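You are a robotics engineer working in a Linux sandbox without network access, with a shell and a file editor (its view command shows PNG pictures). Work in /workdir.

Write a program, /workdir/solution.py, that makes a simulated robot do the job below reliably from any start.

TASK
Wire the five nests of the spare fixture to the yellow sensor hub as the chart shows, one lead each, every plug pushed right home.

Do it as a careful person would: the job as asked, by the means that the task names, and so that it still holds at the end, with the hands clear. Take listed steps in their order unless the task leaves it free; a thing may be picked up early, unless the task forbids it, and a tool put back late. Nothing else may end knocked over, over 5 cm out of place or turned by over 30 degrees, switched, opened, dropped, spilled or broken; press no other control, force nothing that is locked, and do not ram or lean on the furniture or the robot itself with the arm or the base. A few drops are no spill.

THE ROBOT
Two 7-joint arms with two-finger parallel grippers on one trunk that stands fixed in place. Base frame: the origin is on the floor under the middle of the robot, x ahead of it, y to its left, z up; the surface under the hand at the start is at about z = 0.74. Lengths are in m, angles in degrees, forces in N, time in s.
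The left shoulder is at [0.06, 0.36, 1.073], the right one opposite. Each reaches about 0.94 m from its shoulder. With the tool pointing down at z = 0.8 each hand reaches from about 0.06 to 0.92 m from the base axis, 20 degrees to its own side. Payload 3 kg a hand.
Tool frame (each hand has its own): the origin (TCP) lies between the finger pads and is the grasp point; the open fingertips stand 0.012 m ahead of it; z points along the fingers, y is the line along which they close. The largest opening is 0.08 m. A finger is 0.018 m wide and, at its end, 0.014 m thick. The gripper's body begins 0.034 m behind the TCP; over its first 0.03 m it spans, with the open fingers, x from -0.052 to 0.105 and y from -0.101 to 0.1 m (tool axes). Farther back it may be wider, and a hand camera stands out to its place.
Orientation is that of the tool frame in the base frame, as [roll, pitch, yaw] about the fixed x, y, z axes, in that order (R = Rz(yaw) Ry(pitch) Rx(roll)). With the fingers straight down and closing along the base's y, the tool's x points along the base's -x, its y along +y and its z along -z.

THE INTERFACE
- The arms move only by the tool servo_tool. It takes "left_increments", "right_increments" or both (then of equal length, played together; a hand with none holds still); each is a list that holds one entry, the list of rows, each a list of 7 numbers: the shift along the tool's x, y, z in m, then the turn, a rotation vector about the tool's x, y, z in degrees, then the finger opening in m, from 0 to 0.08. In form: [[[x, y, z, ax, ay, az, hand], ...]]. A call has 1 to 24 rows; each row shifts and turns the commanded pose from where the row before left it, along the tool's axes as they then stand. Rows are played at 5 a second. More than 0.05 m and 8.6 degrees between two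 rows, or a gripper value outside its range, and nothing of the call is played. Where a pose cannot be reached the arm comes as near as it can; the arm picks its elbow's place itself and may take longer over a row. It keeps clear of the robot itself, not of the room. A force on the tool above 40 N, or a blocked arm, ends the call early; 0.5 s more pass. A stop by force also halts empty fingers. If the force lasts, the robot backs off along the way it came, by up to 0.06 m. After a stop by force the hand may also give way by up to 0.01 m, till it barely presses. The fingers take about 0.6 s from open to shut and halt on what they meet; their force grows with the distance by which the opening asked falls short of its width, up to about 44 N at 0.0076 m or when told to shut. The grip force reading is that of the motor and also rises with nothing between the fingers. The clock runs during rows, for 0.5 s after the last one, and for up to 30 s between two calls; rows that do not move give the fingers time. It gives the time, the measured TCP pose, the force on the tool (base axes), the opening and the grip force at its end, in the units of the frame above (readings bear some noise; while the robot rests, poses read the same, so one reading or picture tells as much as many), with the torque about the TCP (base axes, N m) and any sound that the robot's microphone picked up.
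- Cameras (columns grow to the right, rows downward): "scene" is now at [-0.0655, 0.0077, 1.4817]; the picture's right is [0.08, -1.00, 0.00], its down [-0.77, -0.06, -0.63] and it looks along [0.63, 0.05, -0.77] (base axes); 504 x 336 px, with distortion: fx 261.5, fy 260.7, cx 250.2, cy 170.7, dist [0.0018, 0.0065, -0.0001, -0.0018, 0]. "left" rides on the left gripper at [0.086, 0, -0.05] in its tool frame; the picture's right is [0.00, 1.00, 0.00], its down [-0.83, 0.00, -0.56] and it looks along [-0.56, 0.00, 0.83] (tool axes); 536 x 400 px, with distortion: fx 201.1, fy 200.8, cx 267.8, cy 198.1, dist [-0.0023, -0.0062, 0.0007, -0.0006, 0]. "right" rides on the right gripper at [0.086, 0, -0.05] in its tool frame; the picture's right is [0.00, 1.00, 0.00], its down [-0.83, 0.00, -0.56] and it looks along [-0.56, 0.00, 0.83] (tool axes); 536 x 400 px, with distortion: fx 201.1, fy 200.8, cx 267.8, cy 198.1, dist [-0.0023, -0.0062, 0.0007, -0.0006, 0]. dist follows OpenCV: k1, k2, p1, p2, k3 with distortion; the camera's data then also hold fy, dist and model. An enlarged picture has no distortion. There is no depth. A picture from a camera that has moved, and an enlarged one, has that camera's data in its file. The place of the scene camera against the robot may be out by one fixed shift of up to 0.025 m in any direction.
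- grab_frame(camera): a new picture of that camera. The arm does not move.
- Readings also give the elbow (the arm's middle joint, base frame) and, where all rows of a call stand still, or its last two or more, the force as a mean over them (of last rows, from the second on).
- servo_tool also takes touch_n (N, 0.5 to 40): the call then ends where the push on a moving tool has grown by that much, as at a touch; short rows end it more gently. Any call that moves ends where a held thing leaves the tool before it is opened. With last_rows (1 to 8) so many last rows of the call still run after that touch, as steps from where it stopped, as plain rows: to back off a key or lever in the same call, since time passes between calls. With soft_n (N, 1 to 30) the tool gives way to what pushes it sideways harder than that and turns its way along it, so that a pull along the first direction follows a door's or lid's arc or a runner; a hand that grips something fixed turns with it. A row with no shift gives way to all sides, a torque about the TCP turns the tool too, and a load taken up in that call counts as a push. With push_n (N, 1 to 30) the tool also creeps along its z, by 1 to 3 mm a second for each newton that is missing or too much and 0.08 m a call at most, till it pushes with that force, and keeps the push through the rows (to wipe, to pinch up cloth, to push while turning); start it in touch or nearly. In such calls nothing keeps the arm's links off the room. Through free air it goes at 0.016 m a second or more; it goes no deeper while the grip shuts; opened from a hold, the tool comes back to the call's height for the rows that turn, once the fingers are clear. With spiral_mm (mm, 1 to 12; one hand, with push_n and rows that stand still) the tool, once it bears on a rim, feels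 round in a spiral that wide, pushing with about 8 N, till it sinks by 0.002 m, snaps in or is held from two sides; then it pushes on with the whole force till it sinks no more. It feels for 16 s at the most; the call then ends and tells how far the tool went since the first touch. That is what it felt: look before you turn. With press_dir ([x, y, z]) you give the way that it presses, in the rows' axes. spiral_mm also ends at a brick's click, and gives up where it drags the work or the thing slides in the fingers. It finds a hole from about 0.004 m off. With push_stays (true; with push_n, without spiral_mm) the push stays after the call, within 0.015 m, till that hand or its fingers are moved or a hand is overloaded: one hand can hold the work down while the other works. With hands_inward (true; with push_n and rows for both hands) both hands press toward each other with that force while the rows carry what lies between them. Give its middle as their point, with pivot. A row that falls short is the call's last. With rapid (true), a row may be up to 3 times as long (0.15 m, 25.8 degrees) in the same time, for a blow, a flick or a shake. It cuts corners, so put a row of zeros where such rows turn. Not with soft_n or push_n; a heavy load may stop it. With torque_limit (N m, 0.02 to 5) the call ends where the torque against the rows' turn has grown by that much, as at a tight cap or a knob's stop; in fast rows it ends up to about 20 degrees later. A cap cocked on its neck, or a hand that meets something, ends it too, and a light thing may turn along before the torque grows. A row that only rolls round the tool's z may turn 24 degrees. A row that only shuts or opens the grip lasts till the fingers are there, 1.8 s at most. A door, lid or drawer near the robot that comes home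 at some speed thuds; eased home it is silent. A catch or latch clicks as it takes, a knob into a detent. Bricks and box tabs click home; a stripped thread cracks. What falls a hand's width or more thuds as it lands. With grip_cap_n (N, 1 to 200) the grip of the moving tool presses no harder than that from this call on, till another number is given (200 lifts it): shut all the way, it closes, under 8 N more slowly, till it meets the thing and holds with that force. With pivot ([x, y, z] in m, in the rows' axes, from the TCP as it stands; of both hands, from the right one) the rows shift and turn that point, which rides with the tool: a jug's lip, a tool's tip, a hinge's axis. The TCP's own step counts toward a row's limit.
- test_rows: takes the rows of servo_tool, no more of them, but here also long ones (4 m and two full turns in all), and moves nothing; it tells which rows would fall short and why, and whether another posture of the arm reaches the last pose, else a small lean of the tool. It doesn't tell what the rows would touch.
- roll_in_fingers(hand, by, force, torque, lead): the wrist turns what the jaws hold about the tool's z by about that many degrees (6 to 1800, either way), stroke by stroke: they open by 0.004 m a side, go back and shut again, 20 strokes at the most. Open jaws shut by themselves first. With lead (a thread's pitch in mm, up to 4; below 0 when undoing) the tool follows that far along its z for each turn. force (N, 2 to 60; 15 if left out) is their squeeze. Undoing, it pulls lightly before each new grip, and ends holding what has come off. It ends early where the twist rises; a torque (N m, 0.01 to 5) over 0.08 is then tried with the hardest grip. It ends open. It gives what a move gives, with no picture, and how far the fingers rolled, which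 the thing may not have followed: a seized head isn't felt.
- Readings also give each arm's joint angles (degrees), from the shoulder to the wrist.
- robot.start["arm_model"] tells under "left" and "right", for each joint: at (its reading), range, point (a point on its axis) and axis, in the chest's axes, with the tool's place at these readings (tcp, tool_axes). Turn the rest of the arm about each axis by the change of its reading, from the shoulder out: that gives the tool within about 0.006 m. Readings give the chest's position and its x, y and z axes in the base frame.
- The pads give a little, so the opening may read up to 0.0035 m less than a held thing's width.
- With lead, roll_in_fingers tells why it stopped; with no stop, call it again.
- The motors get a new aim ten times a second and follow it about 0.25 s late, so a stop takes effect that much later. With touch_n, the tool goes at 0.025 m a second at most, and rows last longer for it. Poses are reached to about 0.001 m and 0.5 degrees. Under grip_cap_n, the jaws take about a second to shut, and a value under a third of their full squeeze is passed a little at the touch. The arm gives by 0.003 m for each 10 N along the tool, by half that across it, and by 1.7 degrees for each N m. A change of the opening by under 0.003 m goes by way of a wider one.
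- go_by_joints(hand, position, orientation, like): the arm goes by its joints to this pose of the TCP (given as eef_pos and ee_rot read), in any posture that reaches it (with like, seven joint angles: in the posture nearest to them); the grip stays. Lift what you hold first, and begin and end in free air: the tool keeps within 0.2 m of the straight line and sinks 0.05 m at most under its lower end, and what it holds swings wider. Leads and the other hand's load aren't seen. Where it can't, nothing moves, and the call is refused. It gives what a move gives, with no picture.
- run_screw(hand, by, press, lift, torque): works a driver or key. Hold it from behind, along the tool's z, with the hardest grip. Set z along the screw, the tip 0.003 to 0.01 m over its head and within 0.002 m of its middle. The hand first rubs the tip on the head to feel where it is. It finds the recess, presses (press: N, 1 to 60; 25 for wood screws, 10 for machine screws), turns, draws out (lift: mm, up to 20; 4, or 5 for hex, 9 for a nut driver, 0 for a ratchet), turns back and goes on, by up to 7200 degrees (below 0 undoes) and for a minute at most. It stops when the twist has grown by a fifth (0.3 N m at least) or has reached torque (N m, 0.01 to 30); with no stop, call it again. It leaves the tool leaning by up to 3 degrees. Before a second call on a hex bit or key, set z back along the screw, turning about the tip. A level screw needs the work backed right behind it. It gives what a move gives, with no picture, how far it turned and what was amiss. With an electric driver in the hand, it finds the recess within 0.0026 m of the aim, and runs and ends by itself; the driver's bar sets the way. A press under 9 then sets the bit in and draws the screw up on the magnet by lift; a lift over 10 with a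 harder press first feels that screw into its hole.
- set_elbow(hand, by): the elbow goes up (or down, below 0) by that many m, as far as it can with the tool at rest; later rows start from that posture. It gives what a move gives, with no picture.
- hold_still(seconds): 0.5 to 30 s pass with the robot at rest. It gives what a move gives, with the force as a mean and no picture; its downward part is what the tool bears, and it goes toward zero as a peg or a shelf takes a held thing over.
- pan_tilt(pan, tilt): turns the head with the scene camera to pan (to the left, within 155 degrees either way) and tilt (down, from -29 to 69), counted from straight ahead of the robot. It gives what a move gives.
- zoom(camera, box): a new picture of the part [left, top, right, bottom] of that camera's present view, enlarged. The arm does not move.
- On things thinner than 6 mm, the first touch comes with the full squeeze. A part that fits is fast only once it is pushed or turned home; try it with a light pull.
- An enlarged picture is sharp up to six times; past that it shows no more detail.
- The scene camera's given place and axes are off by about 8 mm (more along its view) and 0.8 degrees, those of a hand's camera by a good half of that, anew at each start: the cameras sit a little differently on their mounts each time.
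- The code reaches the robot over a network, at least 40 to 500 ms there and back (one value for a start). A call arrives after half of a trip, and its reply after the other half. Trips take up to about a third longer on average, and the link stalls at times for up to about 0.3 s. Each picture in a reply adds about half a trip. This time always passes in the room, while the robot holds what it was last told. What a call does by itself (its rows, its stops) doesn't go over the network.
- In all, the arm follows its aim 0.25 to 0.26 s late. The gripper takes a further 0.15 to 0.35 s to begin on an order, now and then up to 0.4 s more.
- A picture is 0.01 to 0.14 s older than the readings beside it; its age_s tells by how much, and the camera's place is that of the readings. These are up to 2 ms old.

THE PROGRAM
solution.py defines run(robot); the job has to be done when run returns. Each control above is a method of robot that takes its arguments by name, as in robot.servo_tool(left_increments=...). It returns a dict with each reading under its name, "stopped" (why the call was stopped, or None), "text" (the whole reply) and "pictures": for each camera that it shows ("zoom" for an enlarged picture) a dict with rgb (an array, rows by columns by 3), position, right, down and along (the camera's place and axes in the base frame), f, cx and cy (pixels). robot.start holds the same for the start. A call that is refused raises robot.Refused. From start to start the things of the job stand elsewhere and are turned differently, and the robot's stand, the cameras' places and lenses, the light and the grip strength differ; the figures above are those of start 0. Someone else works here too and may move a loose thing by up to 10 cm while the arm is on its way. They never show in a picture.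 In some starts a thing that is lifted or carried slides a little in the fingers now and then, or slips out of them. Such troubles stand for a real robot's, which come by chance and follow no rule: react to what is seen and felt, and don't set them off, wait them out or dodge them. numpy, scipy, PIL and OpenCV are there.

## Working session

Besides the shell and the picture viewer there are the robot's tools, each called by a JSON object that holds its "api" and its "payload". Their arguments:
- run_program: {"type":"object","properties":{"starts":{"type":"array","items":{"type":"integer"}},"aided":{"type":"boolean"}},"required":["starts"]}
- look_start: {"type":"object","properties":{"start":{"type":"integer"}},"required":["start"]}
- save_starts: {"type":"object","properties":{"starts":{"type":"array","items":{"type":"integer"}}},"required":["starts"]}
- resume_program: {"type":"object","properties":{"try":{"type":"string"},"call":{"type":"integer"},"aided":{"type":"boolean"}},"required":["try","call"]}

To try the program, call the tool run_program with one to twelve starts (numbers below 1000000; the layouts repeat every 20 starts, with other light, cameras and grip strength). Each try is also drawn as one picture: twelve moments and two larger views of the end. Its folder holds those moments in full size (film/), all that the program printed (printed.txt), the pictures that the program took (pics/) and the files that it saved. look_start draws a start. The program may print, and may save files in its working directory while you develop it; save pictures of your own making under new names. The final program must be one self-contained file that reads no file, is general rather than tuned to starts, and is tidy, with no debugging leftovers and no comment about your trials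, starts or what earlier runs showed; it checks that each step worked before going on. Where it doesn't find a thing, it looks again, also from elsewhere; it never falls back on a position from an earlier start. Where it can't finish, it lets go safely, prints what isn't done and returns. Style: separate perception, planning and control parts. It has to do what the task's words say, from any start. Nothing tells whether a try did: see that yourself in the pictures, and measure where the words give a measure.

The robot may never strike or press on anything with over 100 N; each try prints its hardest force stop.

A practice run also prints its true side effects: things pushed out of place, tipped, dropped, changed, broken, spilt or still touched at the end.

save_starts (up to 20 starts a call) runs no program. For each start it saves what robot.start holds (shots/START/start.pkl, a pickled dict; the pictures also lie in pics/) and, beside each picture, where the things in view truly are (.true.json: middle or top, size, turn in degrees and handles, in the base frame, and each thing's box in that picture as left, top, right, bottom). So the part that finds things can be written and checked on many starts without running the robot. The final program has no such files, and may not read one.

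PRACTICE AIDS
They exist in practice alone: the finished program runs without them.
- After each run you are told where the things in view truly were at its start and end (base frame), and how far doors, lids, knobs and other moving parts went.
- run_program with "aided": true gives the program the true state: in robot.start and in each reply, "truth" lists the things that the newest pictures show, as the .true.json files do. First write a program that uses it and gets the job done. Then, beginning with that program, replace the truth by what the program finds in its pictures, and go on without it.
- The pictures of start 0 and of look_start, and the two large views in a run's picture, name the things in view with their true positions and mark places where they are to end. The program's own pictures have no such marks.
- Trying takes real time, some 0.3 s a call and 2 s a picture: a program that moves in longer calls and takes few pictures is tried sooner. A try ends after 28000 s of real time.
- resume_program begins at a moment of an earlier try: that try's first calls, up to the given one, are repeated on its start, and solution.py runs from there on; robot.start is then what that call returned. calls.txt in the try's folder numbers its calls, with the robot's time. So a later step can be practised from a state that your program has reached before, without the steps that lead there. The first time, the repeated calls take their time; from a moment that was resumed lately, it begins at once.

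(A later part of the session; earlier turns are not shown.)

View /workdir/tmp/m.png

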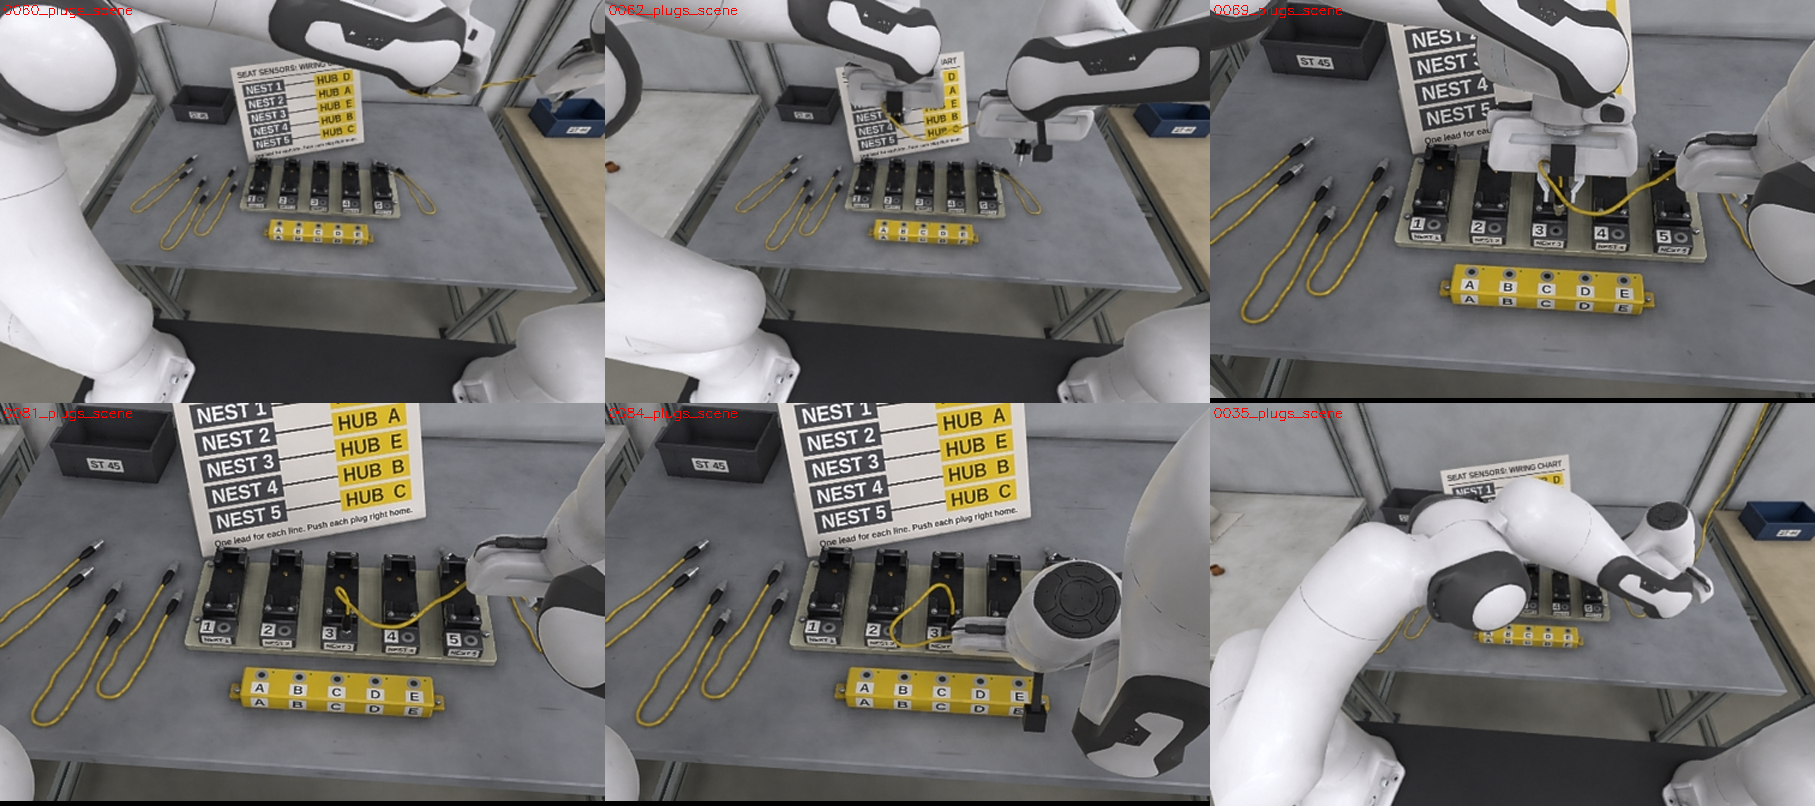

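```bash
cd /workdir; cat build.sh; wc -l src/*; cat src/0_head.py; cat src/1_perc.py
```

```text
#!/bin/bash
cd /workdir
if [ "$1" = final ]; then cat src/0_head.py src/1_perc.py src/2_plan.py src/3_ctl.py src/4_job.py > solution.py
else cat src/0_head.py src/1_perc.py src/2_plan.py src/3_ctl.py src/4_job.py $1 src/dev.py > solution.py; fi
python3 -c "exec(open('solution.py').read())"
   53 src/0_head.py
  477 src/1_perc.py
  250 src/2_plan.py
  102 src/3_ctl.py
  371 src/4_job.py
   74 src/dev.py
   79 src/x1.py
 1406 total
"""Wire the five nests of the spare fixture to the sensor hub, as the chart shows.

Each lead is lifted by one plug, so that the other one hangs straight down. The free hand takes
the hanging plug at a slant that suits the upright sockets; then the hands change places and the
first hand does likewise. The plugs are measured in the fingers, pushed home and tried by a pull.
Lengths are in metres, angles in degrees, forces in newtons.
"""
from contextlib import suppress
from dataclasses import dataclass
from itertools import product

import cv2
import numpy as np
from scipy.ndimage import maximum_filter
from scipy.optimize import least_squares, linear_sum_assignment
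from scipy.spatial.transform import Rotation

HANDS = ("left", "right")
SIDE = {"left": 1, "right": -1}
OTHER = {"left": "right", "right": "left"}
UP = np.array([0.0, 0.0, 1.0])
FINGERS_DOWN = np.diag([-1.0, 1.0, -1.0])
SHOULDER = {hand: np.array([0.06, 0.36 * SIDE[hand], 1.073]) for hand in HANDS}
ARM_REACH = 0.785

TABLE_Z = 0.74
SOCKET_HEIGHT = 0.034
NEST_PITCH, HUB_PITCH = 0.093, 0.054
PLUG_LENGTH, PLUG_RADIUS, PIN_LENGTH = 0.058, 0.007, 0.012


def unit(vectors):
    vectors = np.asarray(vectors, float)
    return vectors / np.linalg.norm(vectors, axis=-1, keepdims=True)


def level(heading):
    """The horizontal direction at this heading."""
    angle = np.radians(heading)
    return np.stack([np.cos(angle), np.sin(angle), np.zeros_like(angle)], axis=-1)


def heading_of(vector):
    return np.degrees(np.arctan2(vector[1], vector[0]))


def wrapped(angle, near):
    """The same direction as `angle`, within half a turn of `near`."""
    return near + (angle - near + 180) % 360 - 180


class Trouble(Exception):
    """A step did not work."""


# -------------------------------------------------------------------------------- perception

class View:
    """A picture with its camera. `error` shifts and turns the camera along its own axes."""

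    def __init__(self, picture, error=np.zeros(6)):
        self.picture = picture
        self.rgb = picture["rgb"]
        given = np.array([picture["right"], picture["down"], picture["along"]], float)
        self.eye = np.array(picture["position"], float) + error[:3] @ given
        self.axes = Rotation.from_rotvec(error[3:]).as_matrix() @ given

    def project(self, points):
        seen = (np.asarray(points, float) - self.eye) @ self.axes.T
        depth = np.maximum(seen[..., 2], 1e-3)
        x, y = np.clip(seen[..., 0] / depth, -2, 2), np.clip(seen[..., 1] / depth, -2, 2)
        k1, k2, p1, p2, k3 = self.picture.get("dist", np.zeros(5))
        r2 = x * x + y * y
        bend = 1 + r2 * (k1 + r2 * (k2 + r2 * k3))
        u = x * bend + 2 * p1 * x * y + p2 * (r2 + 2 * x * x)
        v = y * bend + 2 * p2 * x * y + p1 * (r2 + 2 * y * y)
        f = self.picture["f"]
        return np.stack([u * f + self.picture["cx"], v * self.picture.get("fy", f) + self.picture["cy"]], -1)

    def shows(self, points):
        pixels = self.project(points)
        return np.all((pixels >= 0) & (pixels <= np.array(self.rgb.shape[1::-1]) - 1), axis=-1)

    def colours(self, points):
        """The colours that the picture shows at these points of the room."""
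        pixels = self.project(points).astype(np.float32)
        flat = np.pad(pixels.reshape(-1, 2), ((0, -pixels[..., 0].size % 1000), (0, 0)))
        found = cv2.remap(self.rgb.astype(np.float32), flat.reshape(-1, 1000, 2), None,
                          cv2.INTER_LINEAR, borderMode=cv2.BORDER_REPLICATE)
        return found.reshape(-1, 3)[:pixels[..., 0].size].reshape(*pixels.shape[:-1], 3)

    def on_table(self, pixels):
        """The points of the table that an enlarged picture shows at these pixels."""
        flat = (pixels - [self.picture["cx"], self.picture["cy"]]) / self.picture["f"]
        rays = flat @ self.axes[:2] + self.axes[2]
        return self.eye + rays * (TABLE_Z - self.eye[2]) / rays[:, 2:]

    def cable_at(self, points):
        return yellowness(self.colours(points)) > 0.12


def zoom_box(pixels, shape, margin):
    size = np.array(shape[1::-1], float)
    low, high = pixels.min(0), pixels.max(0)
    half = size / 2 * np.clip(((high - low) / size).max() * margin, 1 / 6, 1)
    middle = np.clip((low + high) / 2, half, size - half)
    return [int(round(edge)) for edge in (*(middle - half), *(middle + half))]


def plane_grid(middle, reach, step):
    """Points of a level plane around `middle`, as an array of x by y by 3."""
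    xs, ys = (np.arange(-r, r, step) for r in reach)
    return middle + np.stack(np.meshgrid(xs, ys, [0.0], indexing="ij"), -1)[:, :, 0]


def yellowness(rgb):
    rgb = np.asarray(rgb, np.float32)
    return (np.minimum(rgb[..., 0], rgb[..., 1]) - rgb[..., 2]) / (rgb.sum(-1) + 30)


def brightness(rgb):
    return np.log(rgb.mean(-1) + 10)


def outlines(mask):
    return cv2.findContours(mask.astype(np.uint8), cv2.RETR_EXTERNAL, cv2.CHAIN_APPROX_NONE)[0]


def find_hub(view):
    """The rough middle of the hub, a yellow bar on the table, or None."""
    step = 0.002
    grid = plane_grid(np.array([0.6, 0, TABLE_Z + 0.025]), (0.35, 0.6), step)
    mask = ((yellowness(view.colours(grid)) > 0.17) & view.shows(grid)).astype(np.uint8)
    mask = cv2.morphologyEx(mask, cv2.MORPH_OPEN, np.ones((5, 5)))
    mask = cv2.morphologyEx(mask, cv2.MORPH_CLOSE, np.ones((19, 19)))
    bars = []
    for outline in outlines(mask):
        (column, row), sides, _ = cv2.minAreaRect(outline)
        misfit = abs(max(sides) * step - 5.4 * HUB_PITCH) + abs(min(sides) * step - 0.075)
        bars.append((misfit, int(row), int(column)))
    return grid[min(bars)[1:]] if bars and min(bars)[0] < 0.1 else None


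# The chart seen flat: a yellow label's width, height, pitch and left edge; the sheet's corners.
CHART_LABEL = (150, 54, 70, 420)
CHART_SHEET = ((102, 418), (607, 418), (607, -66), (102, -66))


def find_chart_labels(rgb):
    """The corners of the chart's five yellow labels, from the top down, or None."""
    labels = []
    for outline in outlines(yellowness(rgb) > 0.17):
        points = cv2.convexHull(outline)[:, 0].astype(np.float32)
        sides = cv2.minAreaRect(points)[1]
        if min(sides) >= 4 and 1.5 < max(sides) / min(sides) < 6 \
                and cv2.contourArea(outline) > 0.45 * sides[0] * sides[1]:
            spread = (points - points.mean(0)) / np.ptp(points, axis=0)
            corners = [points[np.argmax(spread @ way)] for way in ((-1, -1), (1, -1), (1, 1), (-1, 1))]
            labels.append((np.array(corners), max(sides)))
    for top, width in sorted(labels, key=lambda label: label[0][:, 1].mean()):
        stack = [top]
        for corners, size in sorted(labels, key=lambda label: label[0][:, 1].mean()):
            across, down = (corners - stack[-1]).mean(0) / width
            if abs(across) < 0.25 and 0.15 < down < 0.75 and 0.7 < size / width < 1.3:
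                stack.append(corners)
        if len(stack) == 5:
            return np.array(stack)
    return None


def glyph_shape(mask):
    """The last character in a mask of writing, at a standard size and with unit norm."""
    boxes = [cv2.boundingRect(outline) for outline in outlines(mask)]
    boxes = [box for box in boxes if 0.35 < box[3] / mask.shape[0] < 0.95]
    if not boxes:
        return np.zeros(20 * 28)
    x, y, width, height = max(boxes)
    glyph = mask[y:y + height, x:x + width].astype(np.float32)
    glyph = cv2.GaussianBlur(cv2.resize(glyph, (20, 28), interpolation=cv2.INTER_AREA), (0, 0), 1.2)
    return unit(glyph.ravel() - glyph.mean() + 1e-9)


def read_characters(masks, alphabet):
    """For each mask the index of its last character in the alphabet (each once), or None."""
    models = [glyph_shape(cv2.putText(np.zeros((100, 100), np.uint8), character, (15, 80),
                                      cv2.FONT_HERSHEY_SIMPLEX, 2.6, 1, 11)) for character in alphabet]
    likeness = np.array([glyph_shape(mask) for mask in masks]) @ np.array(models).T
    rows, found = linear_sum_assignment(likeness, maximize=True)
    return found if np.sort(likeness[rows, found])[1] > 0.45 else None


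def chart_homography(rgb):
    """The map from the picture to the chart's sheet seen flat, or None."""
    labels = find_chart_labels(rgb)
    if labels is None:
        return None
    width, height, pitch, lead_in = CHART_LABEL
    flat = np.array([[(lead_in + x, 20 + pitch * row + y) for x, y in
                      ((0, 0), (width, 0), (width, height), (0, height))] for row in range(5)], np.float32)
    return cv2.findHomography(labels.reshape(-1, 2), flat.reshape(-1, 2))[0]


def chart_corners(homography):
    """The sheet's corners in the picture: bottom left, bottom right, top right, top left."""
    return cv2.perspectiveTransform(np.float32([CHART_SHEET]), np.linalg.inv(homography))[0]


def read_chart(rgb, homography):
    """The chart's lines as pairs of (nest, hub socket), both counted from 0, or None."""
    width, height, pitch, lead_in = CHART_LABEL
    grey = cv2.warpPerspective(rgb, homography, (lead_in + width, 40 + 5 * pitch))[..., 0]
    paper = np.median(grey[:, lead_in - 40:lead_in - 10])
    letters, digits = [], []
    for row in range(5):
        line = grey[20 + pitch * row:20 + pitch * row + height]
        label = line[2:-2, lead_in + 4:-4]
        letters.append(label < 0.62 * np.percentile(label, 75))
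        plates = [cv2.boundingRect(outline) for outline in outlines(cv2.morphologyEx(
            (line[:, :lead_in - 10] < 0.62 * paper).astype(np.uint8), cv2.MORPH_OPEN, np.ones((7, 7))))]
        plates = [plate for plate in plates if plate[3] > 0.6 * height]
        if not plates:
            return None
        x, y, across, tall = max(plates)
        label = line[y + 2:y + tall - 2, max(x + across - width, 0):x + across - 4]
        digits.append(label > 0.62 * paper)
    nests, sockets = read_characters(digits, "12345"), read_characters(letters, "ABCDE")
    return None if nests is None or sockets is None else sorted(zip(nests.tolist(), sockets.tolist()))


def centre_ring(view, middle):
    """Fit a socket's two circles. Gives their middle, or None where they are not clean."""
    ways, radii = level(np.arange(0, 360, 7.5)), np.arange(0.002, 0.0135, 0.00025)
    design = np.block([[ways[:, :2], np.ones((48, 1)), np.zeros((48, 1))],
                       [ways[:, :2], np.zeros((48, 1)), np.ones((48, 1))]])
    for _ in range(3):
        blue = view.colours(middle + ways[:, None] * radii[:, None])[..., 2]
        slope = np.gradient(cv2.GaussianBlur(blue, (9, 1), 1.5), axis=1)
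        weights = [np.maximum(sign * slope, 0) ** 2 * np.exp(-((radii - radius) / 0.002) ** 2) + 1e-9
                   for radius, sign in ((0.005, 1), (0.01, -1))]
        edges = 1000 * np.concatenate([weight @ radii / weight.sum(1) for weight in weights])
        fit = least_squares(lambda q: design @ q - edges, [0, 0, 5, 10], loss="soft_l1", f_scale=0.15)
        middle = middle + np.append(fit.x[:2], 0) / 1000
    return middle if np.median(abs(fit.fun)) < 0.22 else None


def find_rings(view, around):
    """Middles of the sockets (bright rings round dark holes) that the view shows near a place."""
    grid = plane_grid(np.append(around[:2], TABLE_Z + SOCKET_HEIGHT), (0.15, 0.3), 0.001)
    blue = cv2.GaussianBlur(np.log(view.colours(grid)[..., 2] + 12), (0, 0), 0.8)

    def moved(by):
        return cv2.warpAffine(blue, np.float32([[1, 0, by[0]], [0, 1, by[1]]]), blue.shape[::-1],
                              borderMode=cv2.BORDER_REPLICATE)

    contrasts = [np.minimum(moved(7.5 * way) - moved(2.5 * way), 2 * (moved(7.5 * way) - moved(12 * way)))
                 for way in level(np.arange(0, 360, 22.5))]
    score = np.sort(contrasts, axis=0)[4:9].mean(0)
    peaks = grid[(score == maximum_filter(score, 9)) & (score > 0.18) & view.shows(grid)]
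    rings = [centre_ring(view, peak) for peak in peaks]
    return [ring for ring in rings if ring is not None]


def find_row(rings, pitch, middle):
    """The five evenly spaced places, from the left, that most of the rings lie at, or None."""
    rings, best, row = np.array(rings), 0, None
    for a in rings:
        for b in rings:
            steps = np.linalg.norm(b - a) / pitch
            if round(steps) not in (2, 3, 4) or abs(steps - round(steps)) > 0.1 or b[1] > a[1]:
                continue
            for first in range(round(steps) - 4, 1):
                places = a + np.arange(first, first + 5)[:, None] * unit(b - a) * pitch
                near = np.linalg.norm(rings - places[:, None], axis=2) < 0.012
                seen = near.sum(1)
                merit = np.minimum(seen, 2).sum() + 0.01 * seen.sum() - np.linalg.norm(places[2] - middle) / pitch
                if np.count_nonzero(seen) >= 3 and merit > best:
                    best, row = merit, places
    return row


def locate_sockets(sightings, hub):
    """Fit both rows of sockets, and the errors of the hand cameras, to what these have seen.

    `sightings` lists (hand, view, rings). Gives (the ten sockets, errors by hand), or None.
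    """
    rings = [ring for _, _, found in sightings for ring in found]
    hub_row = find_row(rings, HUB_PITCH, hub) if rings else None
    if hub_row is None:
        return None
    others = [ring for ring in rings if np.linalg.norm(hub_row - ring, axis=1).min() > 0.03]
    nest_row = find_row(others, NEST_PITCH, hub_row[2])
    if nest_row is None:
        return None
    guess = np.vstack([nest_row, hub_row])
    matches = []
    for hand, view, found in sightings:
        found = [ring for ring in found if np.linalg.norm(guess - ring, axis=1).min() < 0.018]
        if len(found) >= 3:
            matches.append((HANDS.index(hand), view.picture, view.project(found),
                            [np.linalg.norm(guess - ring, axis=1).argmin() for ring in found]))
    if any(sum(match[0] == index for match in matches) < 3 for index in (0, 1)):
        return None

    def sockets(q):
        rows = q[12:].reshape(2, 2, 3)
        return guess + np.vstack([shift + np.arange(-2, 3)[:, None] * step for shift, step in rows])

    def misfit(q):
        pixels = [View(picture, q[6 * index:6 * index + 6]).project(sockets(q)[which]) - seen
                  for index, picture, seen, which in matches]
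        return np.concatenate([np.vstack(pixels).ravel(), q[:12] * np.tile([20] * 3 + [10] * 3, 2)])

    fit = least_squares(misfit, np.zeros(24), loss="soft_l1", f_scale=0.2, x_scale=0.001)
    if np.median(abs(fit.fun)) > 0.3:
        return None
    return sockets(fit.x), dict(zip(HANDS, fit.x[:12].reshape(2, 6)))


@dataclass
class Plug:
    """A plug's middle, and the unit vector from there to its tip."""
    middle: np.ndarray
    axis: np.ndarray

    def at(self, behind_tip):
        return self.middle + np.multiply.outer(PLUG_LENGTH / 2 - np.asarray(behind_tip), self.axis)


def plug_likeness(view, middles, axes):
    """How well each guess shows a bright collar, a black body and a yellow cable (good from 1)."""
    across = unit(np.cross(axes, middles - view.eye))

    def colours(places):
        behind, aside = np.array(places).T / 1000
        return view.colours(middles[:, None] + (PLUG_LENGTH / 2 - behind)[:, None] * axes[:, None]
                            + aside[:, None] * across[:, None])

    body = brightness(colours([(29, -3.5), (29, 3.5), (35, 0), (42, -3.5), (42, 3.5), (49, 0), (54.5, 0)]))
    body = (body.mean(1) + np.sort(body)[:, -2]) / 2
    collar = np.sort(brightness(colours([(15, 0), (18, -3), (18, 3), (22, -3), (22, 3)])))[:, 1] - body
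    flanks = brightness(colours([(behind, sign * aside) for sign in (-1, 1) for behind, aside in
                                 ((30, 10), (40, 10), (50, 8.5), (56, 7))])) - body[:, None]
    cable = yellowness(colours([(61.5, 0), (65, 0)])).mean(1) - np.maximum(
        yellowness(colours([(54, 0), (18, 0)])).max(1), 0)
    signs = np.stack([collar / 0.5, np.sort(flanks)[:, 3:6].mean(1) / 0.4, cable / 0.08])
    seen = view.shows(middles + 0.02 * axes) & view.shows(middles - 0.035 * axes)
    return np.where(seen, np.minimum(signs.min(0), 1.5) + 0.05 * (signs.sum(0) + flanks.mean(1)), 0)


PLUG_SIDES = np.array([(3, 4.5), (6, 4.5), (9, 4.5), (14.5, 7.5), (17, 7.5), (20, 7.5), (23, 7.5), (29, 7),
                       (35, 7), (41, 7), (48, 5.6), (51, 4.6), (53.5, 4.05), (56, 3.5)]) / 1000


def plug_outline(plug, eye):
    """Points of a plug's outline as seen from `eye`, the ways across it, and which way it darkens."""
    across = unit(np.cross(plug.axis, plug.middle - eye))
    near = np.cross(plug.axis, across)
    near *= np.sign(near @ (eye - plug.middle))
    behind, radius = PLUG_SIDES.T
    lean = radius[:, None] / ((eye - plug.middle) @ near)
    points = [plug.at(behind) + radius[:, None] * (sign * across * np.sqrt(1 - lean ** 2) + lean * near)
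              for sign in (-1, 1)]
    ways = [np.tile(sign * across, (len(behind), 1)) for sign in (-1, 1)]
    black = [behind > 0.0253] * 2
    for behind, radius, outward, silhouette in ((0, 0.0036, 1, True), (0.0253, 0.0069, 1, False),
                                                (PLUG_LENGTH, 0.0031, -1, False)):
        facing = np.sign(outward * plug.axis @ (eye - plug.at(behind))) if silhouette else -1
        turn = np.radians([-35, -12, 12, 35])[:, None]
        points.append(plug.at(behind) + radius * (np.sin(turn) * across - facing * np.cos(turn) * near))
        ways.append(np.tile(outward * plug.axis, (4, 1)))
        black.append([not silhouette] * 4)
    return np.vstack(points), np.vstack(ways), np.concatenate(black)


def find_edges(view, plug, reach):
    """The edges that the view shows within `reach` of a plug's outline, with a weight for each."""
    points, ways, black = plug_outline(plug, view.eye)
    along = unit(np.cross(ways, points - view.eye))
    offsets = np.linspace(-1.5, 1.5, 41) * reach
    strips = view.colours(points[:, None, None] + offsets[:, None, None] * ways[:, None, None]
                          + np.linspace(-0.0006, 0.0006, 3)[:, None] * along[:, None, None]).mean(2)
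    slope = np.gradient(cv2.GaussianBlur(np.sqrt(strips + 5), (7, 1), 1.2), axis=1)
    strength = np.where(black[:, None], np.maximum(slope.mean(2), 0), np.sqrt((slope ** 2).mean(2)))
    peak = np.argmax(strength * np.exp(-(offsets / reach) ** 2), axis=1)
    window = strength ** 2 * (abs(np.arange(41) - peak[:, None]) <= 4) + 1e-12
    found = points + (window @ offsets / window.sum(1))[:, None] * ways
    normals = unit(np.cross(along, found - view.eye))
    trust = np.where(black | (reach < 0.0018), 1, 0.3)
    return found, normals, np.minimum(np.sqrt(window.sum(1)) / 0.4, 1) * view.shows(found) * trust


def fit_plug(views, guess, shift_slack, turn_slack):
    """Fit the plug's shape to its edges. The slacks tell how far the guess may be off, by axis.

    Gives the plug and the share of its outline that has an edge close by.
    """
    slack = np.concatenate([shift_slack, np.radians(turn_slack)])

    def posed(q):
        return Plug(guess.middle + q[:3] * slack[:3], Rotation.from_rotvec(q[3:] * slack[3:]).apply(guess.axis))

    def misses(q):
        return np.concatenate([((plug_outline(posed(q), view.eye)[0] - found) * normals).sum(1)
                               for view, (found, normals, _) in zip(views, edges)])

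    q = np.zeros(6)
    for reach in (0.003, 0.002, 0.0015, 0.001, 0.001):
        edges = [find_edges(view, posed(q), reach) for view in views]
        weights = np.concatenate([weight for _, _, weight in edges])
        for _ in range(3):
            miss = misses(q)
            trust = weights / (reach / 5) / np.sqrt(1 + (miss / (reach / 5)) ** 2)
            slopes = np.stack([(misses(q + step) - miss) / 1e-3 for step in np.eye(6) * 1e-3], 1)
            q = q - np.linalg.lstsq(np.vstack([slopes * trust[:, None], np.eye(6)]),
                                    np.concatenate([miss * trust, q]), rcond=None)[0]
    return posed(q), np.mean((abs(misses(q)) < 0.0005) * (weights > 0.3))


def best_guesses(view, middles, axes, apart):
    """The likeliest plugs among all pairs of middles and axes, no two of them close together."""
    if not len(middles):
        return []
    likeness = np.array([plug_likeness(view, middles, np.tile(axis, (len(middles), 1))) for axis in axes])
    merit, plugs = likeness.max(0), []
    while merit.max() > 1:
        best = merit.argmax()
        plugs.append(Plug(middles[best], axes[likeness[:, best].argmax()]))
        merit[np.linalg.norm(middles - middles[best], axis=1) < apart] = 0
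    return plugs


def find_lying_plugs(view, around, reach):
    """The plugs that lie on the table near a place."""
    grid = plane_grid(np.append(around[:2], TABLE_Z + PLUG_RADIUS), reach, 0.002)
    colours = view.colours(grid)
    light = brightness(colours)
    likely = (maximum_filter(yellowness(colours), 41) > 0.1) & (maximum_filter(light, 15) - light > 0.4)
    guesses = best_guesses(view, grid[likely & view.shows(grid)], level(np.arange(0, 360, 7.5)), 0.012)
    fits = [fit_plug([view], guess, (0.004, 0.004, 0.0005), (2, 2, 8)) for guess in guesses]
    return [plug for plug, share in fits if share > 0.45]


def find_hanging_plug(view, around, reach):
    """The plug that hangs, tip down, near a place, or None."""
    distance = np.linalg.norm(around - view.eye)
    ahead = unit(around - view.eye)
    across = unit(np.cross(ahead, UP))
    spread = np.arange(-reach, reach, 0.002)
    rays = unit(ahead * distance + spread[:, None, None] * across + spread[:, None] * np.cross(across, ahead))
    rays = rays.reshape(-1, 3)
    shown = view.colours(view.eye + rays)
    rays = rays[brightness(shown) < np.log(70)]
    depths = np.geomspace(max(distance - reach, 0.06), distance + reach, 9)
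    middles = view.eye + (depths[:, None, None] * rays).reshape(-1, 3)
    axes = unit([tilt * across - UP for tilt in (-0.24, -0.12, 0, 0.12, 0.24)])
    for guess in best_guesses(view, middles, axes, 0.03)[:4]:
        plug, share = fit_plug([view], guess, (0.02, 0.02, 0.02), (4, 4, 4))
        if share > 0.5:
            return plug
    return None


def find_cable(views, around, reach):
    """Points near a place that all the views show as cable, and the cable's direction at each."""
    grid = plane_grid(np.append(around[:2], TABLE_Z + 0.0025), (reach, reach), 0.002).reshape(-1, 3)
    points = (grid + np.arange(0, 0.12, 0.002)[:, None, None] * UP).reshape(-1, 3)
    for view in views:
        points = points[view.cable_at(points) & view.shows(points)] if len(points) else points
    found = []
    for point in points[::max(len(points) // 80, 1)]:
        near = points[np.linalg.norm(points - point, axis=1) < 0.012]
        if len(near) > 8:
            spread, ways = np.linalg.eigh(np.cov(near.T))
            if spread[2] > 4 * spread[1]:
                found.append((near.mean(0), ways[:, 2]))
    return found


def find_held_plug(views):
    """The plug between the fingers, from views in the tool's frame, or None."""
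    middles = np.stack(np.meshgrid(np.arange(-0.014, 0.021, 0.002), np.arange(-0.001, 0.0011, 0.001),
                                   np.arange(-0.004, 0.027, 0.0015)), -1).reshape(-1, 3)
    axes = [np.array([np.sin(slant), 0, np.cos(slant)]) for slant in np.radians((16, 24, 32, 40))]
    guesses = [guess for axis in axes for guess in best_guesses(views[-1], middles, [axis], 1)]
    guesses += [Plug(np.array([0.002, 0, depth]), axes[1]) for depth in (0.008, 0.012)]
    fits = [fit_plug(views, guess, (0.01, 0.002, 0.01), (3, 12, 3)) for guess in guesses]
    plug, share = max(fits, key=lambda fit: fit[1])
    return plug if share > 0.45 else None


class Cameras:
    """Takes pictures, aimed at places of the room, and keeps the cameras' fitted errors."""

    def __init__(self, robot, arms):
        self.robot, self.arms = robot, arms
        self.errors = {camera: np.zeros(6) for camera in (*HANDS, "scene")}
        self.scene = robot.start["pictures"]["scene"]
        self.mounts = {}
        for hand in HANDS:
            picture, pose = robot.start["pictures"][hand], arms.pose[hand]
            self.mounts[hand] = {way: np.array(picture[way]) @ pose.axes for way in ("right", "down", "along")}
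            self.mounts[hand]["position"] = pose.to_tool(picture["position"])

    def frame(self, camera):
        return View(self.robot.grab_frame(camera=camera)["pictures"][camera], self.errors[camera])

    def turn_head(self, pan, tilt):
        self.robot.pan_tilt(pan=pan, tilt=tilt)
        self.scene = self.frame("scene").picture

    def whole(self, camera):
        """The camera's last known whole view: that of a hand in the tool's frame."""
        picture = self.scene if camera == "scene" else {**self.robot.start["pictures"][camera], **self.mounts[camera]}
        return View(picture, self.errors[camera])

    def zoom(self, camera, points, margin=1.1):
        """An enlarged picture that holds these points of the room."""
        whole = self.whole(camera)
        pixels = whole.project(points if camera == "scene" else self.arms.pose[camera].to_tool(points))
        picture = self.robot.zoom(camera=camera, box=zoom_box(pixels, whole.rgb.shape, margin))["pictures"]["zoom"]
        return View(picture, self.errors[camera])

    def around(self, camera, middle, reach):
        """An enlarged picture of a box in the room, given by its middle and half its sides."""
        return self.zoom(camera, middle + np.array(list(product((-1, 1), repeat=3))) * reach, 1)

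    def in_fingers(self, hand):
        """An enlarged picture of what the fingers hold, with its camera in the tool's frame."""
        span = self.arms.pose[hand].to_base([[-0.02, 0, -0.026], [0.022, 0, 0.046]])
        return View({**self.zoom(hand, span).picture, **self.mounts[hand]}, self.errors[hand])
```

```bash
cd /workdir; cat src/2_plan.py; cat src/3_ctl.py
```

```text
# ---------------------------------------------------------------------------------- planning

@dataclass
class Pose:
    """A tool pose: from fingers down it is turned by `yaw`, then the fingers lean along `lean`.

    `lean` is a level vector in degrees. The yaw is not wrapped: it says which way the wrist winds.
    """
    at: np.ndarray
    yaw: float = 0.0
    lean: np.ndarray = (0.0, 0.0, 0.0)

    def __post_init__(self):
        self.at, self.lean = np.array(self.at, float), np.array(self.lean, float)

    @classmethod
    def slanted(cls, at, yaw, slant):
        """Leaning away from the camera, so that a plug gripped at this slant is upright."""
        return cls(at, yaw, slant * level(yaw))

    @classmethod
    def from_axes(cls, at, axes, near_yaw):
        swing = np.cross(-UP, axes[:, 2])
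        swing *= np.arctan2(np.linalg.norm(swing), -axes[2, 2]) / max(np.linalg.norm(swing), 1e-9)
        yaw = heading_of(Rotation.from_rotvec(-swing).apply(-axes[:, 0]))
        return cls(at, wrapped(yaw, near_yaw), np.degrees(np.cross(UP, swing)))

    @property
    def axes(self):
        swing = Rotation.from_rotvec(np.cross(self.lean, UP), degrees=True)
        return (swing * Rotation.from_euler("z", self.yaw, degrees=True)).as_matrix() @ FINGERS_DOWN

    def placed(self, at):
        return Pose(at, self.yaw, self.lean)

    def shifted(self, by):
        return self.placed(self.at + by)

    def towards(self, other, share):
        return Pose(self.at + share * (other.at - self.at), self.yaw + share * (other.yaw - self.yaw),
                    self.lean + share * (other.lean - self.lean))

    def to_base(self, points):
        return self.at + np.asarray(points, float) @ self.axes.T

    def to_tool(self, points):
        return (np.asarray(points, float) - self.at) @ self.axes


@dataclass
class Block:
    """An obstacle that stands on the table: a rectangle in its own level frame, up to `top`."""
    origin: np.ndarray
    forward: np.ndarray
    along: tuple
    across: tuple
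    top: float

    def distances(self, points):
        offsets = points - self.origin
        u, v = offsets @ self.forward, offsets @ np.cross(UP, self.forward)
        return np.max([self.along[0] - u, u - self.along[1], self.across[0] - v, v - self.across[1],
                       points[..., 2] - self.top], axis=0)


@dataclass
class Bench:
    """Where the sockets and the chart are. Sockets 0 to 4 are the nests', 5 to 9 the hub's."""
    sockets: np.ndarray
    chart_foot: np.ndarray

    @property
    def forward(self):
        return unit(np.cross(self.sockets[0] - self.sockets[4], UP))

    @property
    def hub(self):
        return self.sockets[7]

    def fixture(self):
        """Plate, nest bodies, their two walls and the hub, measured from the middle nest's socket."""
        parts = (((-0.024, 0.170), (-0.230, 0.250), 0.011), ((-0.016, 0.166), (-0.204, 0.224), 0.035),
                 ((0.020, 0.064), (-0.204, 0.224), 0.059), ((0.122, 0.168), (-0.204, 0.224), 0.059),
                 ((-0.120, -0.068), (-0.135, 0.155), 0.035), ((-0.110, -0.080), (-0.152, 0.172), 0.008))
        return [Block(self.sockets[2], self.forward, along, across, TABLE_Z + height)
                for along, across, height in parts]

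    def obstacles(self, filled=()):
        left, right = self.chart_foot
        half = np.linalg.norm(left - right) / 2 + 0.015
        chart = Block((left + right) / 2, unit(np.cross(left - right, UP)), (-0.015, 0.18), (-half, half),
                      TABLE_Z + 0.28)
        plugs = [Block(self.sockets[socket], self.forward, (-0.012, 0.012), (-0.012, 0.012), TABLE_Z + 0.12)
                 for socket in filled]
        return self.fixture() + [chart] + plugs


def hand_points(opening):
    """Points on the fingers, the palm and the camera, in the tool's frame."""
    half = 500 * opening
    fingers = [(x, side * (half + y), z) for x in (-9, 0, 9) for side in (-1, 1)
               for y, z in ((0, 12), (7, 12), (14, 12), (15, 0), (20, -12), (27, -24), (34, -34))]
    palm = [(x, y, z) for y in np.linspace(-102, 102, 25) for x, z in ((-26, -50), (-16, -34), (16, -34), (26, -50))]
    camera = [(x, y, z) for y in (-16, 0, 16) for x, z in ((-52, -47), (-30, -47), (74, -61), (93, -47), (112, -72))]
    wrist = [(*(55 * way[:2]), z) for way in level(np.arange(0, 360, 30)) for z in (-110, -200)]
    return np.array(fingers + palm + camera + wrist, float) / 1000


def clearance(points, obstacles):
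    return min(block.distances(points).min() for block in obstacles)


@dataclass
class Grasp:
    cost: float
    hand: str
    pose: Pose
    opening: float


def grasp_on_table(hand, place, heading, tilt, opening):
    """The pose in which the fingertips rest on the table, on both sides of something at `place`."""
    pose = Pose(place, wrapped(heading, -110 * SIDE[hand]), tilt * level(heading + 90))
    lift = TABLE_Z - pose.to_base(hand_points(opening))[:, 2].min()
    return pose.shifted(lift * pose.axes[:, 2] / pose.axes[2, 2])


def plan_plug_grasp(hand, plug, obstacles, cable_at=None):
    """The cheapest grasp of a lying plug, with its tip toward the camera, or None."""
    grasps = []
    for behind, askew, tilt in product((0.036, 0.028, 0.020), (0, -12, 12, -24, 24), (0, -8, 8, -14, 14)):
        opening = 0.028 - 0.0005 * abs(tilt) + 0.00025 * abs(askew)
        pose = grasp_on_table(hand, plug.at(behind), heading_of(-plug.axis) + askew, tilt, opening)
        room = clearance(pose.to_base(hand_points(opening)), obstacles)
        if room > 0.0025 and pose.to_base([0, 0, 0.012])[2] < TABLE_Z + 0.0065 and within_reach(hand, pose):
            cost = (askew / 24) ** 2 + (tilt / 11) ** 2 + (0.036 - behind) / 0.04 + max(0.008 - room, 0) / 0.003
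            if cable_at:
                swept = plane_grid(np.zeros(3), (0.011, opening / 2 + 0.016), 0.002).reshape(-1, 3)
                cost += 30 * cable_at(pose.to_base(swept + [0, 0, 0.009])).mean()
            grasps.append(Grasp(cost, hand, pose, opening))
    return min(grasps, key=lambda grasp: grasp.cost, default=None)


def plan_cable_grasp(hand, place, direction, obstacles):
    """The cheapest pinch of the cable where it runs through `place`, or None."""
    grasps, opening = [], 0.022
    for askew, raised in product((0, 180, -25, 25, 155, 205), (0, 0.002, 0.004)):
        pose = grasp_on_table(hand, place, heading_of(direction) + askew, 0, opening)
        pose = pose.shifted(max(place[2] - 0.007 + raised - TABLE_Z, 0) * UP)
        room = clearance(pose.shifted(0.003 * UP).to_base(hand_points(opening)), obstacles)
        if room > 0.0025 and within_reach(hand, pose):
            cost = abs(wrapped(2 * askew, 0)) / 50 + raised / 0.004 + max(0.012 - room, 0) / 0.005 \
                + (place[2] - TABLE_Z) / 0.02 + 3 * abs(direction[2]) + abs(pose.yaw + 110 * SIDE[hand]) / 180
            grasps.append(Grasp(cost, hand, pose, opening))
    return min(grasps, key=lambda grasp: grasp.cost, default=None)


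def within_reach(hand, pose):
    return np.linalg.norm((pose.at - SHOULDER[hand])[:2]) < ARM_REACH


def laying_poses(bench, hand):
    """The way along which a hanging lead is laid out on the free table beside the fixture."""
    y = np.clip(bench.hub[1] + 0.43 * SIDE[hand], -0.54, 0.54)
    return (Pose([bench.hub[0] + 0.2, y, TABLE_Z + 0.5], -90 * SIDE[hand], 20 * level(0)),
            Pose([bench.hub[0] + 0.2, y, TABLE_Z + 0.27], -90 * SIDE[hand], 10 * level(0)),
            Pose([bench.hub[0] - 0.02, y, TABLE_Z + 0.06], -90 * SIDE[hand]))


def looking_pose(place, yaw, slant, distance):
    """The pose in which the hand's camera looks at a place from this distance."""
    pose = Pose.slanted(place, yaw, slant)
    return pose.placed(pose.to_base(np.array([0.563, 0, -0.826]) * distance - [0.086, 0, -0.05]))


def park_pose(hand):
    return Pose([0.45, 0.5 * SIDE[hand], 1.1], -90 * SIDE[hand])


def survey_poses(hand, hub, spare):
    """Poses from which a hand's camera sees both rows of sockets; `spare` raises and shifts them."""
    side = SIDE[hand]
    middle = hub + [0.06, 0.04 * spare * side, 0.02 * spare]
    return [looking_pose(middle + [ahead, aside * side, 0], yaw * side, slant, 0.235) for yaw, slant, ahead, aside
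            in ((-60, -15, 0, 0.03), (0, -24, 0, 0), (0, 5, 0.085, 0), (50, -34, 0, 0.03))]


def plan_station(bench, hand):
    """Where a lead is handed over: on this hand's side, as far out as the other one reaches."""
    x = min(bench.hub[0] + 0.05, 0.58)
    across = np.sqrt(ARM_REACH ** 2 - (x - SHOULDER[hand][0]) ** 2) - abs(SHOULDER[hand][1])
    return np.array([x, SIDE[hand] * across, 1.01])


def hold_pose(hand, station):
    """The pose, with the camera on top, from which a lead's far plug hangs at the station."""
    ahead = level(-50 * SIDE[hand])
    return Pose(station + 0.04 * ahead + 0.43 * UP, -230 * SIDE[hand], 70 * ahead)


def catch_pose(hand, place, back=0.0, up=0.0, aside=0.0):
    """The pose in which the fingers close on a plug that hangs at `place`, or one short of it."""
    yaw = -80 * SIDE[hand]
    offset = -(back + 0.001) * level(yaw) + (up + 0.0115) * UP + aside * SIDE[hand] * level(yaw + 90)
    return Pose.slanted(place + offset, yaw, 29)


def halfway_pose(hand, station):
    """Between holding and catching, and to the hand's own side, so that the two pass each other."""
    middle = catch_pose(hand, station).towards(hold_pose(hand, station), 0.5)
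    return middle.placed(station + [0, 0.13 * SIDE[hand], 0.2])


USUAL_GRIP = Plug(np.array([0.004, 0, 0.011]), unit([0.46, 0, 0.89]))


def slant_of(grip):
    return np.degrees(np.arctan2(grip.axis[0], grip.axis[2]))


def grip_is_good(grip):
    """Whether a plug that lies like this in the tool's frame can be pushed into a socket."""
    if grip is None:
        return False
    across_pads = grip.middle[0] - (grip.middle[2] - 0.003) * grip.axis[0] / grip.axis[2]
    return 14 < slant_of(grip) < 39 and 0.005 < grip.middle[2] < 0.018 and abs(across_pads) < 0.008


def socket_yaw(hand, socket):
    """The hand stays outside the two rows: behind a nest's socket, in front of the hub's."""
    return -180 * SIDE[hand] if socket < 5 else 0


def plugging_pose(hand, grip, bench, socket):
    """The pose in which the held plug stands upright with its tip in the socket's mouth."""
    pose = Pose.slanted(bench.sockets[socket], socket_yaw(hand, socket), min(slant_of(grip), 30))
    return pose.placed(pose.to_base(-grip.at(0)))


def waiting_pose(hand, bench, sockets):
    """Where a hand keeps its plug while the other one works at its socket."""
    place = [bench.sockets[sockets[hand]][0], bench.sockets[sockets[OTHER[hand]]][1] + 0.24 * SIDE[hand], 0.99]
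    return Pose.slanted(place, socket_yaw(hand, sockets[hand]), 15)


def share_sockets(bench, ends):
    """Which hand takes which of two sockets, so that the arms do not cross."""
    return dict(zip(HANDS, sorted(ends, key=lambda socket: -bench.sockets[socket][1])))


# ----------------------------------------------------------------------------------- control

class Arms:
    """Smooth moves of one or both tools, and their readings."""

    MAX_ROWS, ROW_TIME, ROW_TURN = 24, 0.2, 8.2
    PARK_JOINTS = np.array([-6, -25, -11, 139, -5, 65, -105])

    def __init__(self, robot):
        self.robot, self.reading = robot, robot.start
        self.opening = dict.fromkeys(HANDS, 0.08)
        self.pose = {hand: self.measured(hand, 0) for hand in HANDS}
        self.sounds = []

    def measured(self, hand, near_yaw):
        axes = Rotation.from_euler("xyz", self.reading[hand + "_ee_rot"], degrees=True).as_matrix()
        return Pose.from_axes(self.reading[hand + "_eef_pos"], axes, near_yaw)

    def gap(self, hand):
        return self.reading[hand + "_finger_gap"]

    def holds(self, hand):
        return self.opening[hand] == 0 and self.gap(hand) > 0.001

    def note(self, reading):
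        self.reading = reading
        self.sounds += [line for line in reading["text"].splitlines() if line.startswith("heard")]
        return not reading["stopped"]

    def count(self, sound):
        return sum(sound in line for line in self.sounds)

    def rest(self, seconds=0.5):
        """Wait, then take the measured poses as those that the next rows start from."""
        self.note(self.robot.hold_still(seconds=seconds))
        self.pose = {hand: self.measured(hand, self.pose[hand].yaw) for hand in HANDS}

    def play(self, rows, **options):
        increments = {hand + "_increments": [np.asarray(rows[hand], float).tolist()] for hand in rows}
        return self.note(self.robot.servo_tool(**increments, **options))

    def rows(self, hand, start, goal, shares):
        path = [start.towards(goal, share) for share in shares]
        return np.array([[*a.to_tool(b.at), *Rotation.from_matrix(a.axes.T @ b.axes).as_rotvec(degrees=True),
                          self.opening[hand]] for a, b in zip(path, path[1:])])

    def attempt(self, goals, speed=0.24, opening=None, **options):
        """Take the hands to their goals, easing in and out. Tells whether they got there."""
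        self.opening.update(opening or {})
        starts, needed = dict(self.pose), 2
        for hand, goal in goals.items():
            rows = self.rows(hand, starts[hand], goal, np.linspace(0, 1, 13))
            needed = max(needed, 24 * np.linalg.norm(rows[:, :3], axis=1).max() / (speed * self.ROW_TIME),
                         24 * np.linalg.norm(rows[:, 3:6], axis=1).max() / self.ROW_TURN)
        calls = int(np.ceil(needed / self.MAX_ROWS))
        time = np.linspace(0, 1, int(np.ceil(needed / calls)) + 1)
        for call in range(calls):
            shares = (call + time - np.sin(2 * np.pi * time) / (2 * np.pi)) / calls
            done = self.play({hand: self.rows(hand, starts[hand], goal, shares) for hand, goal in goals.items()},
                             **options)
            for hand, goal in goals.items():
                self.pose[hand] = starts[hand].towards(goal, shares[-1] if done else shares.mean())
            if not done:
                self.why = self.reading["stopped"]
                self.rest()
                return False
        return True

    def move(self, goals, *args, **options):
        if not self.attempt(goals, *args, **options):
            raise Trouble(f"a move ended early: {self.why}")

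    def grip(self, hand, opening):
        self.opening[hand] = opening
        self.play({hand: [[0, 0, 0, 0, 0, 0, opening]] * 3})

    def press(self, hand, newtons, **options):
        """Push straight down, with the tool otherwise standing still."""
        down = (-UP @ self.pose[hand].axes).tolist()
        self.play({hand: [[0, 0, 0, 0, 0, 0, self.opening[hand]]] * 8}, push_n=newtons, press_dir=down, **options)
        self.rest()

    def rise(self, hand, height, **options):
        pose = self.pose[hand]
        return pose.at[2] > height - 0.005 or self.attempt({hand: pose.placed([*pose.at[:2], height])}, **options)

    def park(self, *hands):
        """Take empty hands up and out to their own sides, and unwind the arms there."""
        for hand in hands:
            self.rise(hand, 1.03)
        self.attempt({hand: park_pose(hand) for hand in hands}, opening=dict.fromkeys(hands, 0.08))
        for hand in hands:
            if abs(self.reading[hand + "_joint angles"] - self.PARK_JOINTS)[2:].max() > 60:
                goal = park_pose(hand)
                turn = Rotation.from_matrix(goal.axes).as_euler("xyz", degrees=True)
                with suppress(self.robot.Refused):
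                    self.note(self.robot.go_by_joints(hand=hand, position=goal.at.tolist(), orientation=turn.tolist(),
                                                      like=self.PARK_JOINTS.tolist()))
                    self.pose[hand] = goal
                    self.rest()
```

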